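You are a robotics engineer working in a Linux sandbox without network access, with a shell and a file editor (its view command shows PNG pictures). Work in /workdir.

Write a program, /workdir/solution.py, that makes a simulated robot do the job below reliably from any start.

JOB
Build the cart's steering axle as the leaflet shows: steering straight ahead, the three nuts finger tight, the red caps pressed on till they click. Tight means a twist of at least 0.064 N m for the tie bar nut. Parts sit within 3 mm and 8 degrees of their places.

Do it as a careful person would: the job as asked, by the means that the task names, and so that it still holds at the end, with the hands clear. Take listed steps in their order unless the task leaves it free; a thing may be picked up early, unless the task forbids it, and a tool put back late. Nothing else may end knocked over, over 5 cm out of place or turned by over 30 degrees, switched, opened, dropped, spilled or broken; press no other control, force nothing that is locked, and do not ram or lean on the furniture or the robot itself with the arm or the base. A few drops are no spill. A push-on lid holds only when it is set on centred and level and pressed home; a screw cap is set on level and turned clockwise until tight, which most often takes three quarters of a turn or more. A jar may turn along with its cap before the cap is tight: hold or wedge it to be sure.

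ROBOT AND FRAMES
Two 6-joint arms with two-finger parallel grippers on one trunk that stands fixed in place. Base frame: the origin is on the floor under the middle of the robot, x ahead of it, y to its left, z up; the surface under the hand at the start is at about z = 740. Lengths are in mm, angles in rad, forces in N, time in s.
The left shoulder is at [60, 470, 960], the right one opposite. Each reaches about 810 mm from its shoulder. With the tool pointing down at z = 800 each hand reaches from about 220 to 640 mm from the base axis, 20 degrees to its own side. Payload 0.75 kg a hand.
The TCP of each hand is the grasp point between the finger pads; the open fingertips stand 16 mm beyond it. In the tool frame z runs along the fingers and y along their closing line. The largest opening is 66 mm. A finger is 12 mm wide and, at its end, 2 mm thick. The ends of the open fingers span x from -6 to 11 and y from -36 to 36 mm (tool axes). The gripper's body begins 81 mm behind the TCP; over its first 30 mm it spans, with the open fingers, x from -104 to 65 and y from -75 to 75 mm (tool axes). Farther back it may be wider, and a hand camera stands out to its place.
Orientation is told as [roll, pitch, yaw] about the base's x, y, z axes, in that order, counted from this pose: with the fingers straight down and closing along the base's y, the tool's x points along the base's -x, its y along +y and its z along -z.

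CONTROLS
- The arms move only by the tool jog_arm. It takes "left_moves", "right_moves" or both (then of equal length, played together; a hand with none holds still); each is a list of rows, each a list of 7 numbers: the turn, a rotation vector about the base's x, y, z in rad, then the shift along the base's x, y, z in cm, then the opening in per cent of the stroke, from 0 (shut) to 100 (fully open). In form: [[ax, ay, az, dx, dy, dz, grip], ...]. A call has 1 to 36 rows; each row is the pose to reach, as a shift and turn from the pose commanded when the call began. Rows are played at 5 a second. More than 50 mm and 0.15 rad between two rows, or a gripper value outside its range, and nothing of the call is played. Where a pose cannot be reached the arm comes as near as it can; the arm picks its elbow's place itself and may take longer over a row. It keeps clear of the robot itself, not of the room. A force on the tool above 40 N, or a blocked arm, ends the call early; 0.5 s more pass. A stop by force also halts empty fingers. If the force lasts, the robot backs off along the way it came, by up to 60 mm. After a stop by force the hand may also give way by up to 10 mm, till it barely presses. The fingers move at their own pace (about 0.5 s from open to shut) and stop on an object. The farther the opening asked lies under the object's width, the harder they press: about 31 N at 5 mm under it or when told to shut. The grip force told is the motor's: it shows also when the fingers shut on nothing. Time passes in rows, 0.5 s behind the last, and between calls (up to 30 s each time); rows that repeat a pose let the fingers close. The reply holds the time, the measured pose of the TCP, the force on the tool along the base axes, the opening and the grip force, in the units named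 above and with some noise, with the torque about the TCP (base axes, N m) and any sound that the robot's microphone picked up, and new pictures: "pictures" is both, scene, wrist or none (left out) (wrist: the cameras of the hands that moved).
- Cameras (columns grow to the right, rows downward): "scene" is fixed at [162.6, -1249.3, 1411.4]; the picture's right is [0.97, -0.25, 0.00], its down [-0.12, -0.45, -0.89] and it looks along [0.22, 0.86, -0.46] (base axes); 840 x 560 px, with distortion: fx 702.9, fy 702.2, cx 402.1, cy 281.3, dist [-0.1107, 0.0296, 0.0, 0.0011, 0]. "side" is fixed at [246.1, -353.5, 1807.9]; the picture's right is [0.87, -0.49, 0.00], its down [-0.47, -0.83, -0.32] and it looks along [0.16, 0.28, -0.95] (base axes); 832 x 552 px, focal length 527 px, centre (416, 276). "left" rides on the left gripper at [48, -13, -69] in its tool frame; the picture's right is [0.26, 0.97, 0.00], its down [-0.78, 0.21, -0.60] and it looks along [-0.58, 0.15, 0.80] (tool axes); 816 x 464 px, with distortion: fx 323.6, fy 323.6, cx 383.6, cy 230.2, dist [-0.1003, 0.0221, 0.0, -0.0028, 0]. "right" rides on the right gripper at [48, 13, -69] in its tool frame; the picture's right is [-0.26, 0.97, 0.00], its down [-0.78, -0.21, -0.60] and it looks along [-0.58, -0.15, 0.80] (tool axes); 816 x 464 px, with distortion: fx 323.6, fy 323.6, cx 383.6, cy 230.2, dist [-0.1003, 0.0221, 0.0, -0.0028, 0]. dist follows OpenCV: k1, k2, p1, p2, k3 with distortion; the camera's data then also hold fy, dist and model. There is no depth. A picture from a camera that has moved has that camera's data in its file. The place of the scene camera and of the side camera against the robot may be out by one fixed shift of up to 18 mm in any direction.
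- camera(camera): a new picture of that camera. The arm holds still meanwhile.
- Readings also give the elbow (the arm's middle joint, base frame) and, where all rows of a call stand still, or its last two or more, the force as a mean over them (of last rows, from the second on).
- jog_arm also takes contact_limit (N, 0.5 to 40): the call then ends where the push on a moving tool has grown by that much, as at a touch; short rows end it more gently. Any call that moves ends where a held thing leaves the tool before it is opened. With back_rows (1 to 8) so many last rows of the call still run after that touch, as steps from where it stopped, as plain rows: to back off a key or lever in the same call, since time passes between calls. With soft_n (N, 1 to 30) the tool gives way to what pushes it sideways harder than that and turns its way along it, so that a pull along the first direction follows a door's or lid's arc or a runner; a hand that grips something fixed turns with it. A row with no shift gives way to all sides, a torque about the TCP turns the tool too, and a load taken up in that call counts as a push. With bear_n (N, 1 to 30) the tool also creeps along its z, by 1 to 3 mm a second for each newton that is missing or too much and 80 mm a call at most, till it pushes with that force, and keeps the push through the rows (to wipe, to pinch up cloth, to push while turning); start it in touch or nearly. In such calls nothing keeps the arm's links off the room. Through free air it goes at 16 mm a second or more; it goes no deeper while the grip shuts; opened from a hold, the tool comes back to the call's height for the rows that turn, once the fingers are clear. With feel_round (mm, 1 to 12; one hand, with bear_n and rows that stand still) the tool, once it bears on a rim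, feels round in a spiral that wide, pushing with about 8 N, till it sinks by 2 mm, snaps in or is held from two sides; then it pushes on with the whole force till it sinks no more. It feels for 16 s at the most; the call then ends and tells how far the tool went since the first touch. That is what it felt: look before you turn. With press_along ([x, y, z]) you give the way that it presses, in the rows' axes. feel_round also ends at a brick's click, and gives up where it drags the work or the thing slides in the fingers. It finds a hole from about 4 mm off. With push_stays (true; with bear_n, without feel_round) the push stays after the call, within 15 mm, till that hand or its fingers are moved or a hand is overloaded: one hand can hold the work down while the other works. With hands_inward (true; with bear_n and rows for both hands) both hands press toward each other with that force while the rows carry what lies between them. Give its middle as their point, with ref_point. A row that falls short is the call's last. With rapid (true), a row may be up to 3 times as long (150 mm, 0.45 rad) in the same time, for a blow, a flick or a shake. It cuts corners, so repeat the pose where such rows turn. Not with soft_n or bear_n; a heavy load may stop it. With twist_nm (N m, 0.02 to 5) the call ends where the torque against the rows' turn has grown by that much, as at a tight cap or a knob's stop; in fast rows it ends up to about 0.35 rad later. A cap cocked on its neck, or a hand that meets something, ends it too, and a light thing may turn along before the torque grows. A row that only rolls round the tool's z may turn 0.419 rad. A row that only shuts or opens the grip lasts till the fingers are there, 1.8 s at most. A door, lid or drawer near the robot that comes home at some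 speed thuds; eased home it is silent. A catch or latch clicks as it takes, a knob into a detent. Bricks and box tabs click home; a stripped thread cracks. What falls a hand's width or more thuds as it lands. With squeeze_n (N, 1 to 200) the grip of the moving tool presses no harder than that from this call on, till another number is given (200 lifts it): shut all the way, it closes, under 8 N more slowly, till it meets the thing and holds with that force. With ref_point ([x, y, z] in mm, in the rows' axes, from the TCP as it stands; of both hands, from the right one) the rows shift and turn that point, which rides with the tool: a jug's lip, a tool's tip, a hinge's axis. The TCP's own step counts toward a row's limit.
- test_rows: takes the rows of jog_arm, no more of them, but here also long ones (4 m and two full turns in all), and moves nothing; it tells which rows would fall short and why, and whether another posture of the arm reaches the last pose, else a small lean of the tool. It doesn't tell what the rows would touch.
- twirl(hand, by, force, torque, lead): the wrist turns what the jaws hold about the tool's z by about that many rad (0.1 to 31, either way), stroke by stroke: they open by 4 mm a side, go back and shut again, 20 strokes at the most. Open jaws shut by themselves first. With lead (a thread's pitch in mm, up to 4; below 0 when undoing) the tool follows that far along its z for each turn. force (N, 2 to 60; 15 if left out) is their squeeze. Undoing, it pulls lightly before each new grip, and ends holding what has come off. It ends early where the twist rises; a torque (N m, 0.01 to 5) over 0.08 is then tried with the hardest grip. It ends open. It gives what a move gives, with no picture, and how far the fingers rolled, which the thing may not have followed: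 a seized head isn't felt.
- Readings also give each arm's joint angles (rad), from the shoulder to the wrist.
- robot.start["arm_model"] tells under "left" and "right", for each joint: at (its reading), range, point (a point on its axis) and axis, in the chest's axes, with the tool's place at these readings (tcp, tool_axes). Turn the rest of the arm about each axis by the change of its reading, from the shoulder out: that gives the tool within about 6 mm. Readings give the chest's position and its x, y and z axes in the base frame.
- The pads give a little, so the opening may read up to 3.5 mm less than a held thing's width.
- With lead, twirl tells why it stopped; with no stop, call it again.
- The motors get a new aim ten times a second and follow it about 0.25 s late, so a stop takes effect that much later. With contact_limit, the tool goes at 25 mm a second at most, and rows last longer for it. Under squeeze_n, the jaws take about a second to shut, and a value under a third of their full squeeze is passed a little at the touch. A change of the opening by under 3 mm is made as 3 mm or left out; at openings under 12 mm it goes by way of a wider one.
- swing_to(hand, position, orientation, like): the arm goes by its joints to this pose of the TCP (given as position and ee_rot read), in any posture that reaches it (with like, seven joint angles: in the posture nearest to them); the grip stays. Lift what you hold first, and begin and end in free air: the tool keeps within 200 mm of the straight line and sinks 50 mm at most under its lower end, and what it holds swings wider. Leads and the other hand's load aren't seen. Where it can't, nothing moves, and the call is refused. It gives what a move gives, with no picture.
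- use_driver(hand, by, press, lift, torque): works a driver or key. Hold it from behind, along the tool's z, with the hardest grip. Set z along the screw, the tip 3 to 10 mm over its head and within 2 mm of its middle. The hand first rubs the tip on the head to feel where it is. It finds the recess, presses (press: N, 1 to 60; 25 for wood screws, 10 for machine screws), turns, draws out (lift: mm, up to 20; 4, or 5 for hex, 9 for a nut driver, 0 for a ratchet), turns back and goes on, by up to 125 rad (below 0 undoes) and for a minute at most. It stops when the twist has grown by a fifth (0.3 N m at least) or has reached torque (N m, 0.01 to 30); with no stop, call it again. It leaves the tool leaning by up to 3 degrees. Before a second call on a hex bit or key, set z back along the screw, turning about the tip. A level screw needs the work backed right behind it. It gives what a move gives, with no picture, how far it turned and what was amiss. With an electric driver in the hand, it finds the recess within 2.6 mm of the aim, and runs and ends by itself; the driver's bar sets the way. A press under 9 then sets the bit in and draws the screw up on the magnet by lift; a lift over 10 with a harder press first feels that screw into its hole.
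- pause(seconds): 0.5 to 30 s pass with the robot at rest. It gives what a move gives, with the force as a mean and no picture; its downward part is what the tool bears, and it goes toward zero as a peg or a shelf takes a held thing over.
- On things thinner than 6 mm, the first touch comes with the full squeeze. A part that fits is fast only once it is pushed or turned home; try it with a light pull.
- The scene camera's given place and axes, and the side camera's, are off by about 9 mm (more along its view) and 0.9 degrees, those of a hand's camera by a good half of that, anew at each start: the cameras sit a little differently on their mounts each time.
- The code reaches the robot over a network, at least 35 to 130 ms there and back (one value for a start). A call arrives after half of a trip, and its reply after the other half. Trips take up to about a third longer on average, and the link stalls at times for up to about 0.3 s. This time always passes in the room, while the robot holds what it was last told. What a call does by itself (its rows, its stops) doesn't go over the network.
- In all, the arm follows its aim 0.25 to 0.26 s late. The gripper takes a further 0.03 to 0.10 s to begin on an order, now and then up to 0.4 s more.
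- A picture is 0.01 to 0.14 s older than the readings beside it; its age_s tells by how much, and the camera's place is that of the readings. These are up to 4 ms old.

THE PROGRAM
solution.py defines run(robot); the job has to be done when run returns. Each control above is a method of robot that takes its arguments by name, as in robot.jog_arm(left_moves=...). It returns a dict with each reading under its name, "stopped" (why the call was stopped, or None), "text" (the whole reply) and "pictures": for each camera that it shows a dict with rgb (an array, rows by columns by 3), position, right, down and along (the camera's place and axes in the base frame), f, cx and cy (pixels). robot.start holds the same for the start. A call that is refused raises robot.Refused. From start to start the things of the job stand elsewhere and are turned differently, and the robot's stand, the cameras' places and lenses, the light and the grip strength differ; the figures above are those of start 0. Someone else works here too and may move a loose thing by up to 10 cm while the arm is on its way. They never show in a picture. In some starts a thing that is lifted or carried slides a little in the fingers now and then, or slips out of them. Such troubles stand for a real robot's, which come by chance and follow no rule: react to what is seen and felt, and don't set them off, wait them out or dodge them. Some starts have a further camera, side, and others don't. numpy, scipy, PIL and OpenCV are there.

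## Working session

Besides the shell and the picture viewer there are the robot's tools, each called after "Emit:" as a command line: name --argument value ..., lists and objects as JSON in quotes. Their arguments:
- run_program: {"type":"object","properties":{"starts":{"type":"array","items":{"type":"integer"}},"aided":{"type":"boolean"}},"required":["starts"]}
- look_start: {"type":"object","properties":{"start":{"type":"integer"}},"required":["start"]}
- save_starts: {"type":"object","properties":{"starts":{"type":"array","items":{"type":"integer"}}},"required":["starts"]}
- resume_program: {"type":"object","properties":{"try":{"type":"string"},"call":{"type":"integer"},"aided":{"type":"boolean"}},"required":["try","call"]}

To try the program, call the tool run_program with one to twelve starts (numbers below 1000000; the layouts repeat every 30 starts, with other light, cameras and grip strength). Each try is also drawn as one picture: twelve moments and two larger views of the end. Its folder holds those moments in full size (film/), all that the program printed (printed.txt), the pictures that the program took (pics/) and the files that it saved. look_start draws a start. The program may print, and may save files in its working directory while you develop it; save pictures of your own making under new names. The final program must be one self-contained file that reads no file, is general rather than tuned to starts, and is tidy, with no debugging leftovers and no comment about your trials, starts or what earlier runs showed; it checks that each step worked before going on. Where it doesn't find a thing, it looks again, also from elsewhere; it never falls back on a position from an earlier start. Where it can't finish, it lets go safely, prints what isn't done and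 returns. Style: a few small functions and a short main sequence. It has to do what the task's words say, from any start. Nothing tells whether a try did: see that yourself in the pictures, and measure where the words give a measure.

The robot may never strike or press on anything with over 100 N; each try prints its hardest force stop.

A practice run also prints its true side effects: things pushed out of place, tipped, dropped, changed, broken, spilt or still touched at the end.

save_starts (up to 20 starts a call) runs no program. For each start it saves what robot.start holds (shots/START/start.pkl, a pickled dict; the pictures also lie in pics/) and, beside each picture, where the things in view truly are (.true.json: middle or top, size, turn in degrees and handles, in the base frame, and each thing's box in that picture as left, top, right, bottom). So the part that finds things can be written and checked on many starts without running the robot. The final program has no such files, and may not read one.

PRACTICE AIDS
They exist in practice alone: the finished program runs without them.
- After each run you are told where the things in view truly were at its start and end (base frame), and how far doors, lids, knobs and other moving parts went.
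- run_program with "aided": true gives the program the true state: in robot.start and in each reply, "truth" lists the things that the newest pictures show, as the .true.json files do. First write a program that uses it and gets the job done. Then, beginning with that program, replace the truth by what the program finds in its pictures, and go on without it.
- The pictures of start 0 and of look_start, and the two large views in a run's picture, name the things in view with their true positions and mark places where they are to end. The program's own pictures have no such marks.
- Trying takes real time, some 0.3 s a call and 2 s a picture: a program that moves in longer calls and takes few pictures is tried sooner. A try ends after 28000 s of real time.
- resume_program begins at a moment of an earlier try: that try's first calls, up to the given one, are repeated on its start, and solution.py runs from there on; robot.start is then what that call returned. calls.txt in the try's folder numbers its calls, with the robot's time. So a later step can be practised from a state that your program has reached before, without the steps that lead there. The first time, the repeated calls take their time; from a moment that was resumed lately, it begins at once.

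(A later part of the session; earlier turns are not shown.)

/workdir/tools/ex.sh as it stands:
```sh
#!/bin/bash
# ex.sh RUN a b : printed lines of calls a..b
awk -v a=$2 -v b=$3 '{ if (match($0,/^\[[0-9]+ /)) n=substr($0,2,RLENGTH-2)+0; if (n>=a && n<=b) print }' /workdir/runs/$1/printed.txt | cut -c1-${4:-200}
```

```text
truly, at the start (base frame, mm): left steering knuckle middle [513.0, 291.0, 768.0], turned 37.0 degrees; right steering knuckle middle [480.0, -331.0, 768.0], turned -154.0 degrees; steering yoke middle [561.0, -497.0, 764.0], turned -116.0 degrees; steering tie bar middle [581.0, -50.0, 768.0], turned -90.0 degrees; thrust collar middle [389.0, 279.0, 756.0], turned 10.0 degrees; link spacer middle [602.0, 168.0, 757.0], turned 74.0 degrees; tie bar washer middle [385.0, -282.0, 762.0], turned -90.0 degrees; thrust collar middle [493.0, 151.0, 756.0], turned -110.0 degrees; link spacer middle [319.0, 136.0, 757.0], turned -139.0 degrees; tie bar washer middle [385.0, -334.0, 762.0], turned -90.0 degrees; thrust collar middle [341.0, 384.0, 744.0], turned 36.0 degrees; link spacer middle [304.0, 295.0, 757.0], turned -54.0 degrees; tie bar washer middle [385.0, -386.0, 762.0], turned -90.0 degrees; drawbar pin middle [333.0, -204.0, 774.0], turned -33.0 degrees; tie bar nut middle [312.0, -436.0, 756.0], turned 45.0 degrees; kingpin cap middle [247.0, -111.0, 751.0], turned -84.0 degrees
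truly, at the end (base frame, mm): left steering knuckle middle [319.0, 131.0, 800.0], turned 18.0 degrees; right steering knuckle middle [414.0, -201.0, 826.0], turned -87.0 degrees; steering yoke middle [364.0, -37.0, 814.0], turned -71.0 degrees; steering tie bar middle [511.0, 2.0, 768.0], turned -90.0 degrees; thrust collar middle [366.0, -38.0, 794.0], turned 168.0 degrees; link spacer middle [531.0, 221.0, 757.0], turned 75.0 degrees; tie bar washer middle [316.0, -231.0, 762.0], turned -90.0 degrees; thrust collar middle [375.0, -177.0, 804.0], turned -150.0 degrees; link spacer middle [247.0, 187.0, 757.0], turned -139.0 degrees; tie bar washer middle [317.0, -283.0, 762.0], turned -90.0 degrees; thrust collar middle [358.0, 102.0, 783.0], turned 50.0 degrees; link spacer middle [232.0, 346.0, 757.0], turned -54.0 degrees; tie bar washer middle [317.0, -335.0, 762.0], turned -90.0 degrees; drawbar pin middle [243.0, -142.0, 760.0], turned -55.0 degrees; tie bar nut middle [245.0, -385.0, 756.0], turned 45.0 degrees; kingpin cap middle [397.0, -43.0, 763.0], turned -66.0 degrees
identify red cap [ -84. -146.] [ -85. -136.   50.] 0.58 62
[648 1431s] examine red cap -0.66 [-109.97 -129.54   28.  ] moved [-24.82   6.74 -21.6 ] tilt 0
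Trying again, as the red cap is not where it was seen.
[648 1431s] MARK red cap
[650 1438s] identify red cap [ -72. -104.] [ -65. -104.   11.] 0.09 90
[650 1438s] identify red cap [ -36. -134.] [ -30. -138.   27.] 0.13 90
[652 1446s] examine red cap 0.11 [ -56.15 -134.12    7.  ] moved [-26.32   3.78 -20.05] tilt 0
[654 1453s] identify red cap [-30.  -2.] [-26. -12.  19.] 0.54 64
[657 1473s] examine red cap -0.31 [ -67.91 -179.32    7.  ] moved [  5.99 -27.9  -41.04] tilt 0
Trying again, as the red cap is not where it was seen.
[657 1473s] MARK red cap
[661 1489s] identify red cap [ 60. -86.] [ 44. -93.  15.] 0.15 106
[661 1489s] identify red cap [ -42. -152.] [ -41. -157.    7.] -0.32 0
[661 1489s] identify red cap [-84. -80.] [-89. -94.   7.] -0.31 0
[663 1500s] examine red cap -1.0 [ 48.17 -91.5    9.3 ] moved [ 4.54  1.02 -5.84] tilt 0
[665 1509s] identify red cap [ 60. -86.] [ 44. -93.  15.] 0.15 106
[665 1509s] identify red cap [ -42. -152.] [ -41. -157.    7.] -0.32 0
[665 1509s] identify red cap [-84. -80.] [-89. -94.   7.] -0.31 0
[667 1517s] identify red cap [ -42. -152.] [ -38. -151.   12.] 0.15 80
[667 1517s] identify red cap [-84. -80.] [-92. -79.  11.] 0.19 90
[670 1528s] examine red cap -1.0 [-89.92 -82.84   7.  ] moved [ 2.38 -3.88 -4.  ] tilt 180
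[672 1534s] examine red cap -0.3 [ -21.92 -129.11   31.61] moved [15.58 21.79 20.08] tilt 0
[676 1545s] identify red cap [ 90. -14.] [87.  2.  7.] -0.14 0
[676 1545s] identify red cap [114.   4.] [81. -3.  7.] 0.13 0
[678 1553s] examine red cap 0.0 [86.45  3.83  7.  ] moved [5.53 7.11 0.09] tilt 180
[680 1560s] identify red cap [ 90. -14.] [87.  2.  7.] -0.14 0
[680 1560s] identify red cap [114.   4.] [81. -3.  7.] 0.13 0
[682 1569s] identify red cap [-108. -212.] [-106. -218.    7.] -0.34 0
[682 1569s] identify red cap [ 90. -14.] [92.  7.  7.] 0.56 180
[684 1578s] examine red cap 0.45 [-24.21  -1.8   23.65] moved [ 1.48 10.48  5.08] tilt 173
Trying again, as no hand can take the red cap.
[684 1578s] MARK red cap
[686 1586s] examine red cap 0.62 [-25.63   0.91  23.93] moved [-1.42  2.72  0.28] tilt 90
Trying again, as no hand can take the red cap.
Stopped, as no hand can take the red cap. Not done: the red caps, the spacers, the tie bar, the washers, the nuts, the drawbar pin, steering straight ahead.
[688 1593s] MARK end
real s 2248 cpu s 234

start 21: the program ran to its end; ended at 539 s after 202 calls; force stops 0; side effects: none; picture: runs/027_start21/film.png
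truly, at the start (base frame, mm): left steering knuckle middle [589.0, 272.0, 768.0], turned -81.0 degrees; right steering knuckle middle [560.0, -309.0, 768.0], turned -167.0 degrees; steering yoke middle [562.0, -469.0, 768.0], turned 96.0 degrees; steering tie bar middle [631.0, -50.0, 768.0], turned -90.0 degrees; thrust collar middle [561.0, 25.0, 756.0], turned -56.0 degrees; link spacer middle [368.0, 265.0, 757.0], turned -113.0 degrees; tie bar washer middle [435.0, -282.0, 762.0], turned -90.0 degrees; thrust collar middle [533.0, 186.0, 756.0], turned -21.0 degrees; link spacer middle [410.0, -39.0, 757.0], turned 76.0 degrees; tie bar washer middle [435.0, -334.0, 762.0], turned -90.0 degrees; thrust collar middle [525.0, 365.0, 756.0], turned -156.0 degrees; link spacer middle [462.0, 369.0, 757.0], turned -112.0 degrees; tie bar washer middle [435.0, -386.0, 762.0], turned -90.0 degrees; drawbar pin middle [471.0, -249.0, 774.0], turned 79.0 degrees; tie bar nut middle [490.0, -528.0, 744.0], turned 176.0 degrees; kingpin cap middle [381.0, 226.0, 759.0], turned 165.0 degrees
truly, at the end (base frame, mm): left steering knuckle middle [589.0, 272.0, 768.0], turned -81.0 degrees; right steering knuckle middle [560.0, -309.0, 768.0], turned -167.0 degrees; steering yoke middle [562.0, -469.0, 768.0], turned 96.0 degrees; steering tie bar middle [631.0, -50.0, 768.0], turned -90.0 degrees; thrust collar middle [478.0, -49.0, 781.0], turned 140.0 degrees; link spacer middle [368.0, 265.0, 757.0], turned -113.0 degrees; tie bar washer middle [435.0, -282.0, 762.0], turned -90.0 degrees; thrust collar middle [478.0, -189.0, 781.0], turned -51.0 degrees; link spacer middle [410.0, -39.0, 757.0], turned 76.0 degrees; tie bar washer middle [435.0, -334.0, 762.0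], turned -90.0 degrees; thrust collar middle [525.0, 365.0, 756.0], turned -156.0 degrees; link spacer middle [462.0, 369.0, 757.0], turned -112.0 degrees; tie bar washer middle [435.0, -386.0, 762.0], turned -90.0 degrees; drawbar pin middle [471.0, -249.0, 774.0], turned 79.0 degrees; tie bar nut middle [490.0, -528.0, 744.0], turned 176.0 degrees; kingpin cap middle [381.0, 226.0, 759.0], turned 165.0 degrees
43]
[173 436s] MARK thrust collar
[176 447s] examine thrust collar 0.84 [ 231.55 -108.21   -8.1 ] moved [3.47 1.53 0.12] tilt 0
Trying again, as no hand can take the thrust collar.
[176 447s] MARK thrust collar
[178 454s] examine thrust collar 0.81 [ 230.73 -109.19   -8.09] moved [-0.82 -0.98  0.01] tilt 0
Trying again, as no hand can take the thrust collar.
[178 454s] MARK thrust collar
[180 459s] examine thrust collar 0.76 [ 229.96 -110.46   -8.1 ] moved [-0.77 -1.27 -0.01] tilt 0
Trying again, as no hand can take the thrust collar.
[180 459s] MARK thrust collar
[182 466s] examine thrust collar 0.81 [ 230.51 -108.75   -8.08] moved [0.56 1.71 0.02] tilt 0
Trying again, as no hand can take the thrust collar.
[182 466s] MARK thrust collar
[184 473s] examine thrust collar 0.59 [ 231.84 -107.09   -0.01] moved [1.32 1.66 8.07] tilt 58
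Trying again, as no hand can take the thrust collar.
[184 473s] MARK thrust collar
[186 480s] examine thrust collar 0.81 [ 231.65 -104.74   -8.11] moved [-0.19  2.35 -8.09] tilt 0
Trying again, as no hand can take the thrust collar.
[186 480s] MARK thrust collar
[188 488s] examine thrust collar 0.78 [ 231.96 -104.71   -8.09] moved [0.31 0.03 0.02] tilt 0
Trying again, as no hand can take the thrust collar.
[188 488s] MARK thrust collar
[190 497s] examine thrust collar 0.82 [ 230.94 -106.34   -8.09] moved [-1.02 -1.63  0.  ] tilt 0
Trying again, as no hand can take the thrust collar.
[190 497s] MARK thrust collar
[192 503s] examine thrust collar 0.79 [ 229.1  -111.07   -8.15] moved [-1.84 -4.73 -0.06] tilt 0
[194 510s] examine thrust collar 0.73 [ 231.16 -111.52   -8.13] moved [ 2.06 -0.45  0.02] tilt 0
Trying again, as no hand can take the thrust collar.
[194 510s] MARK thrust collar
[196 516s] examine thrust collar 0.79 [ 230.02 -109.69   -8.09] moved [-1.14  1.83  0.03] tilt 0
Trying again, as no hand can take the thrust collar.
[196 516s] MARK thrust collar
[198 526s] examine thrust collar 0.83 [ 230.98 -108.96   -8.1 ] moved [ 0.96  0.73 -0.  ] tilt 0
Trying again, as no hand can take the thrust collar.
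[198 526s] MARK thrust collar
[200 533s] examine thrust collar 0.81 [ 230.47 -108.14   -8.13] moved [-0.51  0.82 -0.03] tilt 0
Trying again, as no hand can take the thrust collar.
Stopped, as no hand can take the thrust collar. Not done: the thrust collars, the yoke and the knuckles, the red caps, the spacers, the tie bar, the washers, the nuts, the drawbar pin, steering straight ahead.
[202 539s] MARK end
real s 806 cpu s 96

start 23: the program ran to its end; ended at 1461 s after 739 calls; force stops 0; side effects: none; picture: runs/027_start23/film.png
truly, at the start (base frame, mm): left steering knuckle middle [471.0, 296.0, 768.0], turned -90.0 degrees; right steering knuckle middle [434.0, -255.0, 768.0], turned 49.0 degrees; steering yoke middle [451.0, -385.0, 768.0], turned -90.0 degrees; steering tie bar middle [531.0, 0.0, 768.0], turned -90.0 degrees; thrust collar middle [458.0, 220.0, 756.0], turned 71.0 degrees; link spacer middle [262.0, 274.0, 757.0], turned -180.0 degrees; tie bar washer middle [335.0, -232.0, 762.0], turned -90.0 degrees; thrust collar middle [295.0, -7.0, 756.0], turned 68.0 degrees; link spacer middle [291.0, 49.0, 757.0], turned -55.0 degrees; tie bar washer middle [335.0, -284.0, 762.0], turned -90.0 degrees; thrust collar middle [422.0, 403.0, 756.0], turned -159.0 degrees; link spacer middle [380.0, 439.0, 745.0], turned 171.0 degrees; tie bar washer middle [335.0, -336.0, 762.0], turned -90.0 degrees; drawbar pin middle [231.0, -142.0, 762.0], turned -11.0 degrees; tie bar nut middle [555.0, -234.0, 756.0], turned -165.0 degrees; kingpin cap middle [397.0, 313.0, 759.0], turned -98.0 degrees
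truly, at the end (base frame, mm): left steering knuckle middle [419.0, 118.0, 800.0], turned -155.0 degrees; right steering knuckle middle [369.0, -186.0, 800.0], turned -156.0 degrees; steering yoke middle [377.0, 3.0, 801.0], turned -156.0 degrees; steering tie bar middle [411.0, -72.0, 801.0], turned -90.0 degrees; thrust collar middle [378.0, 1.0, 781.0], turned 21.0 degrees; link spacer middle [411.0, -212.0, 794.0], turned 9.0 degrees; tie bar washer middle [410.0, -212.0, 804.0], turned -87.0 degrees; thrust collar middle [378.0, -139.0, 781.0], turned 42.0 degrees; link spacer middle [412.0, 69.0, 794.0], turned -78.0 degrees; tie bar washer middle [411.0, -72.0, 804.0], turned -131.0 degrees; thrust collar middle [378.0, 141.0, 781.0], turned 157.0 degrees; link spacer middle [410.0, -73.0, 794.0], turned -99.0 degrees; tie bar washer middle [412.0, 68.0, 804.0], turned 87.0 degrees; drawbar pin middle [231.0, -142.0, 762.0], turned -11.0 degrees; tie bar nut middle [412.0, 68.0, 809.0], turned -135.0 degrees; kingpin cap middle [378.0, 1.0, 825.0], turned -133.0 degrees
d): the torque grew by the amount asked; the commanded pose is now the measured one []
[706 1391s] stroke False 4.47 False 12.2 [2.0, 2.0, 6.6] [-0.07, 0.03, 0.04] [('ar nut', [412.0, 69.0, 809.0], -135.0, 1)]
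[709 1397s] track yoke 0.43 [-1.17 -0.21  0.31] -64.6
[712 1401s] nut taken [-0.02 -0.44  0.51  0.19  0.01 -0.02] opening 12.2 height 0.5
[713 1403s] CALL jog_arm stopped in row 5 (right hand): the torque grew by the amount asked; the commanded pose is now the measured one []
[714 1404s] stroke True 0.3 False 12.2 [-1.5, -2.7, 2.4] [0.04, -0.05, 0.11] [('ar nut', [412.0, 68.0, 809.0], -135.0, 1)]
[716 1408s] track yoke 0.52 [-0.76 -0.21  0.72] -65.6
[716 1408s] MARK nut
[719 1419s] examine nut 0.76 [438.31 267.23  -4.76] moved [9.69 3.18 0.01] tilt 90
Trying again, as no hand can take the nut.
[719 1419s] MARK nut
[721 1423s] examine nut 0.78 [429.18 262.19  -7.99] moved [-9.13 -5.04 -3.23] tilt 180
Trying again, as no hand can take the nut.
[721 1423s] MARK nut
[723 1428s] examine nut 0.7 [430.25 265.62  -8.03] moved [ 1.06  3.42 -0.04] tilt 180
Trying again, as no hand can take the nut.
[723 1428s] MARK nut
[725 1432s] examine nut 0.72 [430.52 256.27  -8.01] moved [ 0.27 -9.35  0.02] tilt 180
Trying again, as no hand can take the nut.
[725 1432s] MARK nut
[727 1436s] examine nut 0.76 [429.63 251.52  -8.  ] moved [-0.88 -4.74  0.01] tilt 180
Trying again, as no hand can take the nut.
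[727 1436s] MARK nut
[729 1440s] examine nut 0.68 [429.82 250.34  -8.01] moved [ 0.19 -1.18 -0.01] tilt 180
Trying again, as no hand can take the nut.
[729 1440s] MARK nut
[731 1444s] examine nut 0.68 [430.05 256.69  -8.01] moved [0.24 6.34 0.  ] tilt 180
Trying again, as no hand can take the nut.
[731 1444s] MARK nut
[733 1449s] examine nut 0.67 [429.83 249.53  -8.01] moved [-0.22 -7.15 -0.  ] tilt 180
Trying again, as no hand can take the nut.
[733 1449s] MARK nut
[735 1452s] examine nut 0.88 [429.93 247.49  -8.  ] moved [ 0.1  -2.04  0.02] tilt 180
Trying again, as no hand can take the nut.
[735 1452s] MARK nut
[737 1456s] examine nut 0.89 [429.99 237.71  -8.01] moved [ 0.07 -9.78 -0.02] tilt 180
Trying again, as no hand can take the nut.
[737 1456s] MARK nut
Trying again, as the left hand cannot look at [430. 238.  -8.].
[737 1456s] MARK nut
Trying again, as the left hand cannot look at [430. 238.  -8.].
Stopped, as the left hand cannot look at [430. 238.  -8.]. Not done: the nuts, the drawbar pin, steering straight ahead.
[739 1461s] MARK end
real s 2646 cpu s 181

start 24: the program ran to its end; ended at 2011 s after 998 calls; force stops 0; side effects: none; picture: runs/027_start24/film.png
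truly, at the start (base frame, mm): left steering knuckle middle [627.0, 222.0, 768.0], turned 151.0 degrees; right steering knuckle middle [697.0, -333.0, 758.0], turned -80.0 degrees; steering yoke middle [542.0, -460.0, 768.0], turned 90.0 degrees; steering tie bar middle [631.0, -50.0, 768.0], turned -90.0 degrees; thrust collar middle [581.0, 72.0, 756.0], turned 66.0 degrees; link spacer middle [548.0, 3.0, 757.0], turned 162.0 degrees; tie bar washer middle [435.0, -282.0, 762.0], turned -90.0 degrees; thrust collar middle [566.0, 116.0, 756.0], turned 17.0 degrees; link spacer middle [431.0, 174.0, 757.0], turned -53.0 degrees; tie bar washer middle [435.0, -334.0, 762.0], turned -90.0 degrees; thrust collar middle [524.0, 366.0, 756.0], turned 149.0 degrees; link spacer middle [328.0, 123.0, 745.0], turned 61.0 degrees; tie bar washer middle [435.0, -386.0, 762.0], turned -90.0 degrees; drawbar pin middle [440.0, -245.0, 774.0], turned -33.0 degrees; tie bar nut middle [393.0, -387.0, 756.0], turned -105.0 degrees; kingpin cap middle [371.0, 286.0, 759.0], turned 163.0 degrees
truly, at the end (base frame, mm): left steering knuckle middle [519.0, 66.0, 800.0], turned -157.0 degrees; right steering knuckle middle [469.0, -236.0, 800.0], turned -157.0 degrees; steering yoke middle [478.0, -48.0, 801.0], turned -157.0 degrees; steering tie bar middle [510.0, -123.0, 801.0], turned -90.0 degrees; thrust collar middle [479.0, 90.0, 781.0], turned 49.0 degrees; link spacer middle [510.0, 17.0, 794.0], turned 171.0 degrees; tie bar washer middle [511.0, 17.0, 804.0], turned -120.0 degrees; thrust collar middle [479.0, -50.0, 781.0], turned 58.0 degrees; link spacer middle [510.0, -263.0, 794.0], turned -142.0 degrees; tie bar washer middle [510.0, -124.0, 804.0], turned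 45.0 degrees; thrust collar middle [479.0, -190.0, 781.0], turned 83.0 degrees; link spacer middle [509.0, -124.0, 794.0], turned -15.0 degrees; tie bar washer middle [510.0, -264.0, 804.0], turned -82.0 degrees; drawbar pin middle [377.0, -291.0, 774.0], turned -35.0 degrees; tie bar nut middle [511.0, 17.0, 809.0], turned -74.0 degrees; kingpin cap middle [479.0, 90.0, 825.0], turned 154.0 degrees
 [ 0.56 -0.35  0.48] -67.4
[956 1891s] MARK nut
[958 1900s] examine nut 0.65 [ -97.07 -424.16   -4.45] moved [-0.27 -0.03  1.14] tilt 88
Trying again, as no hand can take the nut.
[958 1900s] MARK nut
[960 1907s] examine nut 0.72 [ -97.01 -423.99   -5.48] moved [ 0.06  0.18 -1.03] tilt 90
Trying again, as no hand can take the nut.
[960 1907s] MARK nut
[962 1914s] examine nut 0.66 [ -97.07 -424.1    -5.5 ] moved [-0.06 -0.11 -0.02] tilt 90
Trying again, as no hand can take the nut.
[962 1914s] MARK nut
[965 1923s] examine nut 0.85 [ -96.61 -424.29   -5.14] moved [ 0.46 -0.18  0.36] tilt 90
Trying again, as no hand can take the nut.
[965 1923s] MARK nut
[967 1929s] examine nut 0.75 [ -96.7  -424.02   -4.78] moved [-0.08  0.26  0.36] tilt 90
Trying again, as no hand can take the nut.
[967 1929s] MARK nut
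[969 1936s] examine nut 0.9 [ -96.94 -424.74   -4.15] moved [-0.24 -0.71  0.63] tilt 79
[971 1944s] examine nut 0.89 [ -96.59 -424.31   -5.89] moved [ 0.35  0.43 -1.74] tilt 99
[971 1944s] plan right 14.0 False [  75.48 -241.78   -0.67] tilt 40
[975 1950s] at grasp [ 1.15 -0.76  5.69  0.18 -0.23 -0.09]
[976 1952s] gripped [ 0.2  -0.95  5.26  0.46 -0.11 -0.12] 12.2 of 13.0
[977 1954s] CALL jog_arm stopped in row 3 (right hand): the held thing left the tool; the commanded pose is now the measured one []
Trying again, as the nut is not between the fingers.
[982 1960s] MARK nut
[984 1966s] identify nut [ -96. -428.] [ -96. -424.   -5.] 0.55 81
[986 1970s] examine nut 0.63 [ -96.22 -424.28   -4.87] moved [-0.1  -0.19 -0.08] tilt 90
Trying again, as no hand can take the nut.
[986 1970s] MARK nut
[988 1977s] examine nut 0.81 [ -95.91 -423.89   -4.95] moved [ 0.31  0.39 -0.08] tilt 90
Trying again, as no hand can take the nut.
[988 1977s] MARK nut
[990 1984s] examine nut 0.73 [ -96.39 -424.02   -5.  ] moved [-0.48 -0.13 -0.05] tilt 90
Trying again, as no hand can take the nut.
[990 1984s] MARK nut
[992 1991s] examine nut 0.77 [ -96.24 -424.     -5.54] moved [ 0.15  0.01 -0.53] tilt 90
Trying again, as no hand can take the nut.
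[992 1991s] MARK nut
[994 1998s] examine nut 0.9 [ -96.26 -424.02   -5.56] moved [-0.02 -0.02 -0.02] tilt 90
Trying again, as no hand can take the nut.
[994 1998s] MARK nut
[996 2006s] examine nut 0.69 [ -96.65 -423.97   -5.09] moved [-0.39  0.05  0.47] tilt 90
Trying again, as no hand can take the nut.
Stopped, as no hand can take the nut. Not done: the nuts, the drawbar pin, steering straight ahead.
[998 2011s] MARK end
real s 3924 cpu s 260

start 29: the program ran to its end; ended at 1905 s after 958 calls; force stops 1, the hardest at 58 N; side effects: none; picture: runs/027_start29/film.png
truly, at the start (base frame, mm): left steering knuckle middle [323.0, 201.0, 768.0], turned 98.0 degrees; right steering knuckle middle [395.0, -534.0, 756.0], turned 163.0 degrees; steering yoke middle [501.0, -435.0, 768.0], turned -90.0 degrees; steering tie bar middle [581.0, -50.0, 768.0], turned -90.0 degrees; thrust collar middle [508.0, 45.0, 756.0], turned -106.0 degrees; link spacer middle [586.0, 180.0, 757.0], turned 115.0 degrees; tie bar washer middle [385.0, -282.0, 762.0], turned -90.0 degrees; thrust collar middle [428.0, 229.0, 756.0], turned -91.0 degrees; link spacer middle [568.0, 135.0, 757.0], turned 73.0 degrees; tie bar washer middle [385.0, -334.0, 762.0], turned -90.0 degrees; thrust collar middle [356.0, 385.0, 744.0], turned 71.0 degrees; link spacer middle [520.0, 389.0, 745.0], turned 21.0 degrees; tie bar washer middle [385.0, -386.0, 762.0], turned -90.0 degrees; drawbar pin middle [281.0, -111.0, 762.0], turned -159.0 degrees; tie bar nut middle [510.0, -353.0, 756.0], turned 80.0 degrees; kingpin cap middle [266.0, 19.0, 747.0], turned -86.0 degrees
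truly, at the end (base frame, mm): left steering knuckle middle [467.0, 117.0, 800.0], turned -91.0 degrees; right steering knuckle middle [468.0, -217.0, 800.0], turned -90.0 degrees; steering yoke middle [427.0, -50.0, 801.0], turned -91.0 degrees; steering tie bar middle [509.0, -51.0, 801.0], turned -90.0 degrees; thrust collar middle [429.0, 90.0, 781.0], turned -166.0 degrees; link spacer middle [509.0, -51.0, 794.0], turned 129.0 degrees; tie bar washer middle [509.0, 88.0, 804.0], turned -31.0 degrees; thrust collar middle [429.0, -190.0, 781.0], turned -176.0 degrees; link spacer middle [508.0, 89.0, 794.0], turned 27.0 degrees; tie bar washer middle [509.0, -51.0, 804.0], turned -72.0 degrees; thrust collar middle [428.0, -50.0, 781.0], turned -58.0 degrees; link spacer middle [509.0, -189.0, 794.0], turned -137.0 degrees; tie bar washer middle [509.0, -190.0, 804.0], turned -77.0 degrees; drawbar pin middle [351.0, -49.0, 784.0], turned -153.0 degrees; tie bar nut middle [509.0, -190.0, 809.0], turned 129.0 degrees; kingpin cap middle [429.0, 90.0, 825.0], turned 60.0 degrees
RK set_steering
[900 1786s] track yoke 0.57 [ 0.08 -0.24  0.22] -68.1
[905 1797s] at grasp [-0.85  0.98  0.61  0.07  0.02  0.11]
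[906 1799s] gripped [-0.76  0.11 -1.27  0.2   0.26  0.05] 32.5 of 32.0
[907 1800s] track yoke 0.46 [-0.16 -0.72  0.06] -52.1
[907 1800s] steer -50.9 [4.4, 3.9, 1.1] 32.5
[908 1802s] track yoke 0.53 [-0.34 -0.77  0.43] -35.8
[908 1802s] steer -33.7 [2.8, 4.9, 0.9] 32.5
[909 1804s] track yoke 0.59 [-0.33 -0.4   0.36] -18.8
[909 1804s] steer -16.6 [4.8, 5.8, 0.3] 32.5
[910 1805s] track yoke 0.59 [-0.17 -0.6   0.27] -1.0
[910 1805s] steer 0.6 [6.6, 8.5, -0.8] 32.5
[914 1812s] track right knuckle 0.52 [-0.56 -0.14 -0.06] -2.5
[916 1818s] track left knuckle 0.63 [ 0.78 -0.69 -0.27] -2.3
[918 1825s] track yoke 0.62 [ 0.04 -0.65 -0.13] -0.8
[919 1827s] track right knuckle 0.47 [ 0.04 -0.72 -0.63] -2.0
[921 1833s] track left knuckle 0.64 [ 0.98 -0.78 -0.24] -2.2
[921 1833s] MARK drawbar pin
[924 1844s] examine drawbar pin 0.88 [-147.42  -60.92   10.36] moved [-0.47 -0.51  0.53] tilt 0
[924 1844s] plan right 0.3 True [-77.99   1.38   6.7 ] tilt 0
[927 1848s] at grasp [-0.71  1.22  0.8   0.2  -0.15 -0.03]
[928 1849s] gripped [-0.44  1.76  0.68  0.47 -0.05 -0.32] 18.5 of 20.0
[929 1851s] in hand 0.59 18.5 [-0.03 -0.67 -0.82] [ 0.07  1.07 -0.03]
[931 1854s] in hand 0.66 18.5 [-0.14  0.22 -0.03] [0.09 0.09 0.03]
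[931 1854s] track yoke 0.58 [-0.05  0.22  0.65] -1.2
[932 1855s] lined up [0. 0.] [ 0.12  0.27 33.79  0.19 -0.11 -0.09]
[933 1856s] threading [-0.21 -0.51 20.87  0.11 -0.02  0.02] rise 30 [0.3, -0.6, 1.9]
[934 1858s] down 0 [ 0.12 -0.3   4.43  0.12  0.03  0.27] [-0.3, -0.8, 1.0]
[935 1859s] down 0 [ 0.94  2.33  1.58  0.55 -0.27  0.38] [-0.7, 0.3, 7.4]
[938 1863s] track yoke 0.51 [ 0.32 -0.13  0.33] -3.7
[938 1863s] seat drawbar pin 0.89 0.87 [ 0.22 -0.34  3.68]
[938 1863s] MARK set_steering
[939 1865s] track yoke 0.56 [ 0.15 -0.05  0.07] -3.6
[943 1871s] at grasp [-0.07  0.77  1.03  0.02 -0.04 -0.02]
[944 1873s] gripped [ 0.02  0.89  0.54  0.04 -0.09  0.38] 21.4 of 22.0
[945 1874s] track right knuckle 0.4 [-0.18 -0.01 -0.64] -0.2
[945 1874s] steer 0.1 [-4.5, -2.3, 0.5] 21.4
[949 1879s] track right knuckle 0.52 [ 0.39 -0.19 -0.36] 0.3
[951 1885s] track left knuckle 0.59 [ 0.98 -0.59  0.04] -0.7
[953 1892s] track yoke 0.58 [ 0.02 -0.57 -0.09] -0.4
[954 1894s] track right knuckle 0.47 [-0.15 -0.29 -0.52] 0.1
[956 1900s] track left knuckle 0.57 [ 1.   -0.75  0.08] -0.8
The steering axle is built.
[958 1905s] MARK end
real s 3641 cpu s 266
```

```bash
cd /workdir
for s in 3 20; do echo "=== $s"; grep -n "Trying\|Stopped\|MARK\|CALL\|uncover" runs/027_start$s/printed.txt | grep -v "torque grew" | cut -d: -f2- | cut -c1-130 | head -60; done
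```

```text
=== 3
[40 167s] MARK thrust collar
Trying again, as the fingers have missed the thrust collar.
[51 195s] MARK thrust collar
[66 226s] MARK thrust collar
[86 266s] MARK thrust collar
Trying again, as the thrust collar is not where it was seen.
[89 277s] MARK thrust collar
Trying again, as the thrust collar does not go on its pin.
[139 352s] MARK thrust collar
[165 395s] MARK thrust collar
[201 454s] MARK yoke
[220 494s] MARK right knuckle
[239 530s] MARK left knuckle
[261 568s] MARK red cap
[282 612s] MARK red cap
[306 658s] MARK red cap
[306 658s] uncover red cap [-13.67 194.25   6.9 ] left knuckle 0.2200000000000002
[325 696s] CALL jog_arm stopped in row 7 (left hand): the force on the tool passed its limit at 41 N (the readings are from after 
Trying again, as the left arm was stopped on its way.
[328 699s] MARK red cap
[346 746s] MARK red cap
[360 776s] MARK red cap
Trying again, as the red cap does not go on its pin.
[400 833s] MARK red cap
Trying again, as the red cap does not go on its pin.
[442 905s] MARK red cap
Trying again, as the red cap does not go on its pin.
[481 967s] CALL jog_arm stopped in row 1 (left hand): the held thing left the tool; the commanded pose is now the measured one []
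[484 974s] MARK spacer
[526 1049s] MARK spacer
[542 1083s] MARK spacer
[548 1103s] CALL jog_arm stopped in row 7 (right hand): the force on the tool passed its limit at 40 N (the readings are from afte
Trying again, as the fingers have missed the spacer.
[576 1148s] CALL jog_arm stopped in row 1 (left hand): the force on the tool passed its limit at 40 N (the readings are from after
[580 1153s] MARK spacer
[631 1246s] MARK spacer
Trying again, as the spacer is not where it was seen.
[669 1314s] MARK spacer
[691 1357s] MARK set_steering
Stopped, as the steering does not stay where it is set. Not done: the tie bar, the washers, the nuts, the drawbar pin, steering st
[983 1861s] MARK end
=== 20
[43 187s] MARK thrust collar
[57 218s] MARK thrust collar
[76 255s] MARK thrust collar
Trying again, as the thrust collar does not go on its pin.
[123 326s] MARK thrust collar
[146 365s] MARK thrust collar
Trying again, as the thrust collar does not go on its pin.
[199 440s] MARK thrust collar
[216 470s] MARK yoke
[260 535s] MARK right knuckle
[280 567s] MARK left knuckle
Trying again, as the left knuckle does not go on its pin.
[332 642s] MARK left knuckle
[358 683s] MARK red cap
[379 726s] MARK red cap
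Trying again, as the red cap does not go on its pin.
[427 807s] CALL jog_arm stopped in row 7 (left hand): the force on the tool passed its limit at 44 N (the readings are from after 
[429 810s] CALL jog_arm stopped in row 7 (left hand): the force on the tool passed its limit at 47 N (the readings are from after 
[433 815s] MARK red cap
Trying again, as the red cap is not where it was seen.
[435 824s] MARK red cap
Trying again, as the red cap is not in its seat.
[472 913s] MARK red cap
Trying again, as the fingers have missed the red cap.
[483 943s] MARK red cap
[540 1111s] MARK red cap
Trying again, as the red cap is not where it was seen.
[580 1216s] MARK red cap
[599 1278s] CALL jog_arm stopped in row 4 (right hand): the force on the tool passed its limit at 40 N (the readings are from afte
[602 1282s] CALL jog_arm stopped in row 1 (right hand): the force on the tool passed its limit at 51 N (the readings are from afte
Trying again, as the fingers have missed the red cap.
[606 1287s] MARK red cap
[615 1323s] CALL jog_arm stopped in row 4 (right hand): the force on the tool passed its limit at 45 N (the readings are from afte
[617 1326s] CALL jog_arm stopped in row 4 (right hand): the force on the tool passed its limit at 48 N (the readings are from afte
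[619 1328s] CALL jog_arm stopped in row 3 (right hand): the force on the tool passed its limit at 63 N (the readings are from afte
[621 1330s] CALL jog_arm stopped in row 2 (right hand): the force on the tool passed its limit at 49 N (the readings are from afte
[625 1339s] CALL jog_arm stopped in row 16 (right hand): the held thing left the tool; the commanded pose is now the measured one 
Trying again, as the right arm was stopped on its way.
[628 1343s] MARK red cap
Trying again, as the red cap is not where it was seen.
[639 1392s] MARK red cap
Trying again, as the red cap is not where it was seen.
[648 1431s] MARK red cap
Trying again, as the red cap is not where it was seen.
[657 1473s] MARK red cap
Trying again, as no hand can take the red cap.
[684 1578s] MARK red cap
Trying again, as no hand can take the red cap.
Stopped, as no hand can take the red cap. Not done: the red caps, the spacers, the tie bar, the washers, the nuts, the drawbar pin
[688 1593s] MARK end
```

```bash
cd /workdir && tools/ex.sh 027_start3 261 365 150 | grep -v "in hand\|identify" | head -70; tools/ex.sh 027_start20 358 436 150 | grep -v "in hand\|identify"
```

```text
[261 568s] track left knuckle 0.54 [ 0.41 -0.53  0.07] 0.1
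[261 568s] seat left knuckle 0.59 0.64 [0.28 0.31 0.34]
[261 568s] MARK red cap
[264 583s] examine red cap 0.9 [-80.2   36.1    6.73] moved [-0.01 -0.27 -0.47] tilt 0
[264 583s] plan right 0.3 True [  -0.  -140.    64.7] tilt 0
[267 587s] at grasp [-0.22  1.48  0.6   0.27  0.36 -0.23]
[268 588s] gripped [-0.01  1.48  0.21  0.38  0.36 -0.24] 20.8 of 22.0
[271 594s] track beam 0.5 [-0.09  0.42  0.74] 0.0
[272 595s] lined up [0. 0.] [ 0.41  0.2  12.66 -0.1   0.28  0.03]
[273 596s] threading [ 1.05 -0.16  1.62  0.07 -0.22  0.23] rise 10 [-0.2, -0.2, 1.8]
[276 601s] track beam 0.46 [-0.03  0.57  0.64] 0.0
[276 601s] seat red cap 0.84 0.95 [ 0.32 -0.11  1.66]
[277 602s] track beam 0.51 [-0.05  0.22  0.52] 0.0
[279 606s] bear 14 [ 0.74  1.07  0.13  0.21 -0.05 -0.05] [-4.1, -3.6, 13.6] False
[280 609s] KEY heard snap
[280 609s] bear 22 [ 0.84  0.87 -1.08  0.14  0.04 -0.06] [-6.7, -4.3, 22.5] True
[282 612s] MARK red cap
[285 623s] examine red cap 0.93 [110.87 188.01   6.9 ] moved [ 0.95 -0.23  0.22] tilt 0
[285 623s] plan left 2.8 True [-0.   0.  64.7] tilt 15
[288 627s] at grasp [ 0.11  0.01  0.66  0.29 -0.2  -0.32]
[289 629s] gripped [ 0.9  -0.05  0.46  0.23 -0.5  -0.25] 20.8 of 22.0
[292 634s] track beam 0.47 [-0.24 -0.4   0.86] 0.0
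[294 636s] lined up [0. 0.] [ 0.32  0.6  12.16  0.03  0.11 -0.02]
[295 638s] threading [ 1.19 -0.14  3.48 -0.03 -0.16  0.04] rise 10 [1.7, 0.0, 1.6]
[296 639s] down 0 [ 2.   -0.63  0.78 -0.19 -0.36  0.11] [1.5, 0.4, 9.0]
[299 643s] track beam 0.46 [ 0.16 -0.54  0.7 ] 0.0
[299 643s] seat red cap 0.85 0.82 [0.88 0.39 2.08]
[301 650s] track beam 0.6 [0.08 0.12 0.06] 0.0
[304 656s] KEY heard snap
[304 656s] bear 14 [-0.15 -0.58 -0.54 -0.17 -0.12 -0.26] [-2.2, -2.1, 14.3] True
[306 658s] MARK red cap
[306 658s] uncover red cap [-13.67 194.25   6.9 ] left knuckle 0.2200000000000002
[308 666s] track left knuckle 0.51 [ 0.7  -0.46 -0.4 ] -0.3
[312 672s] at grasp [-1.44  0.82 -0.79  0.24  0.37 -0.19]
[313 674s] gripped [-0.93  0.29 -0.87  0.29  0.08 -0.19] 21.6 of 22.0
[314 675s] track left knuckle 0.48 [ 0.8  -0.11  0.23] 9.9
[314 675s] steer 10.9 [0.9, -2.7, -1.5] 21.6
[319 686s] examine red cap 0.81 [-13.97 193.71   6.95] moved [-0.3  -0.54  0.06] tilt 0
[319 686s] plan left 0.3 True [  0.  140.   64.7] tilt 0
[322 690s] at grasp [-0.75 -0.53  0.54 -0.01  0.03 -0.18]
[323 692s] gripped [-0.63 -0.14  0.26  0.08 -0.08  0.11] 20.8 of 22.0
[325 696s] CALL jog_arm stopped in row 7 (left hand): the force on the tool passed its limit at 41 N (the readings are from after the stop); the comma
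[325 696s] KEY heard thud
Trying again, as the left arm was stopped on its way.
[328 699s] MARK red cap
[335 725s] examine red cap 0.89 [-27.91 298.62   6.88] moved [-0.37 -1.62 -0.24] tilt 180
[335 725s] plan left 21.6 False [-76.78 235.22  12.81] tilt 45
[338 731s] at grasp [ 0.24  0.7  -0.44  0.14  0.12 -0.16]
[339 733s] gripped [ 0.44  0.7  -0.44  0.13  0.07 -0.16] 20.6 of 22.0
[343 741s] set down [-0.12 -0.54  0.8  -0.11 -0.12 -0.11]
[346 746s] examine red cap 0.93 [-72.42 237.27  10.92] moved [-1.15 -2.68 -1.9 ] tilt 90
[346 746s] MARK red cap
[349 756s] examine red cap 0.86 [-73.76 236.99  11.02] moved [-1.34 -0.29  0.1 ] tilt 90
[349 756s] plan left 9.7 False [-70.19 280.     0.24] tilt 30
[352 761s] at grasp [ 0.14  0.11  1.39 -0.11 -0.17 -0.11]
[353 763s] gripped [-0.48  0.58  0.62 -0.04 -0.18  0.14] 20.8 of 22.0
[357 771s] set down [ 0.56  0.14 -0.39 -0.02 -0.19 -0.07]
[360 776s] examine red cap 0.97 [-67.67 279.55   7.01] moved [ 3.74 -0.23 -2.28] tilt 0
[360 776s] MARK red cap
[362 783s] examine red cap 0.93 [-67.71 279.88   6.99] moved [-0.04  0.33 -0.03] tilt 0
[362 783s] plan left 0.4 True [  0.  140.   64.7] tilt 0
[365 787s] at grasp [-1.2   0.24 -0.81  0.04  0.59 -0.14]
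[358 683s] track left knuckle 0.66 [-0.38 -0.11  0.29] 0.2
[358 683s] seat left knuckle 0.61 0.7 [-0.01  0.17 -0.1 ]
[358 683s] MARK red cap
[361 697s] examine red cap 0.94 [-132.62   56.03    6.8 ] moved [ 0.5  -0.47  0.08] tilt 0
[361 697s] plan right 0.3 True [   0.  -140.    64.7] tilt 0
[364 701s] at grasp [-0.05  0.    1.01  0.18 -0.04  0.19]
[365 703s] gripped [-0.15 -0.6   0.31  0.08  0.01  0.19] 20.7 of 22.0
[368 708s] track beam 0.55 [-0.01 -0.39  0.56] 0.0
[369 709s] lined up [0. 0.] [-0.58  0.28 12.77 -0.42  0.32  0.09]
[370 710s] threading [ 0.29  0.25  2.01  0.19 -0.13 -0.19] rise 10 [-0.2, -0.3, 0.9]
[373 715s] track beam 0.62 [0.1  0.08 0.54] 0.0
[373 715s] seat red cap 0.85 0.98 [0.11 0.02 0.74]
[374 716s] track beam 0.62 [0.02 0.03 0.49] 0.0
[376 721s] bear 14 [ 0.14  0.41  1.72  0.64 -0.38 -0.19] [-3.7, -2.6, 15.4] False
[377 724s] KEY heard snap
[377 724s] bear 22 [ 0.24  0.42  0.92  0.64 -0.38 -0.19] [-5.2, -4.4, 20.7] True
[379 726s] MARK red cap
[382 739s] examine red cap 0.85 [ -4.06 201.91   7.12] moved [-0.3  -0.32  0.38] tilt 0
[382 739s] plan left 2.6 True [ 0.  -0.  64.7] tilt 15
[385 743s] at grasp [ 0.87 -1.12 -1.34  0.11  0.05 -0.04]
[386 745s] gripped [ 0.89 -2.11 -1.36 -0.02  0.14 -0.64] 20.9 of 22.0
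[390 754s] track beam 0.38 [-0.1  -0.63  0.64] 0.0
[392 756s] lined up [0. 0.] [ 1.79 -1.75 18.18 -0.61 -0.32  0.24]
[393 758s] threading [ 3.94 -2.39 17.28 -0.73 -0.44  0.29] rise 10 [-2.6, 4.0, 17.2]
[395 760s] track beam 0.37 [ 0.27 -0.8   0.53] 0.0
[396 761s] lined up [-0.25  0.25] [ 0.85 -0.22 19.6  -0.28 -0.51 -0.04]
[397 762s] threading [ 2.38 -0.41 16.49 -0.65 -0.85  0.4 ] rise 10 [-3.4, 6.3, 16.3]
[399 764s] track beam 0.35 [ 0.13 -0.66  0.54] 0.0
[401 767s] lined up [-1.    0.25] [ 2.06 -0.13 16.95 -0.69 -0.34  0.36]
[402 768s] threading [ 3.17 -1.21 16.18 -1.19 -0.64  0.51] rise 10 [-3.7, 6.9, 18.8]
[404 770s] track beam 0.43 [-0.43 -0.42  0.12] 0.0
[407 774s] lined up [-1.25  0.25] [-1.97  0.5  13.99 -9.75 -6.3   0.16]
[408 776s] threading [-27.8   36.58 -10.64   0.38   0.45  -0.08] rise 10 [-2.8, 3.5, -0.2]
[410 779s] track beam 0.18 [-0.19 -0.28  0.55] 0.0
[413 783s] lined up [-0.25  1.5 ] [ 0.45  3.52 19.53 -9.69 -6.75  0.05]
[414 785s] threading [-24.57  37.97  -1.58  -0.15  -0.06  -0.09] rise 10 [-0.3, -0.4, 0.8]
[416 788s] track beam 0.15 [-0.26 -0.75  0.3 ] 0.0
[420 793s] lined up [-1.   -1.25] [-0.   -1.08 14.29  1.04  0.71 -0.12]
[421 794s] threading [ 2.78 -1.08 10.53 -0.62 -0.44  0.61] rise 10 [-0.3, 1.8, 5.5]
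Trying again, as the red cap does not go on its pin.
[427 807s] CALL jog_arm stopped in row 7 (left hand): the force on the tool passed its limit at 44 N (the readings are from after the stop); the comma
[429 810s] CALL jog_arm stopped in row 7 (left hand): the force on the tool passed its limit at 47 N (the readings are from after the stop); the comma
[430 810s] set down [ 12.5  -25.51  48.6   -5.36  -4.67  -0.7 ]
[433 815s] examine red cap 1.0 [-67.84 203.27   7.01] moved [ 18.1  -10.46 -51.01] tilt 0
[433 815s] MARK red cap
[435 824s] examine red cap -0.72 [-62.2  228.57   7.  ] moved [ 5.63 25.31 -0.01] tilt 180
Trying again, as the red cap is not where it was seen.
[435 824s] MARK red cap
```

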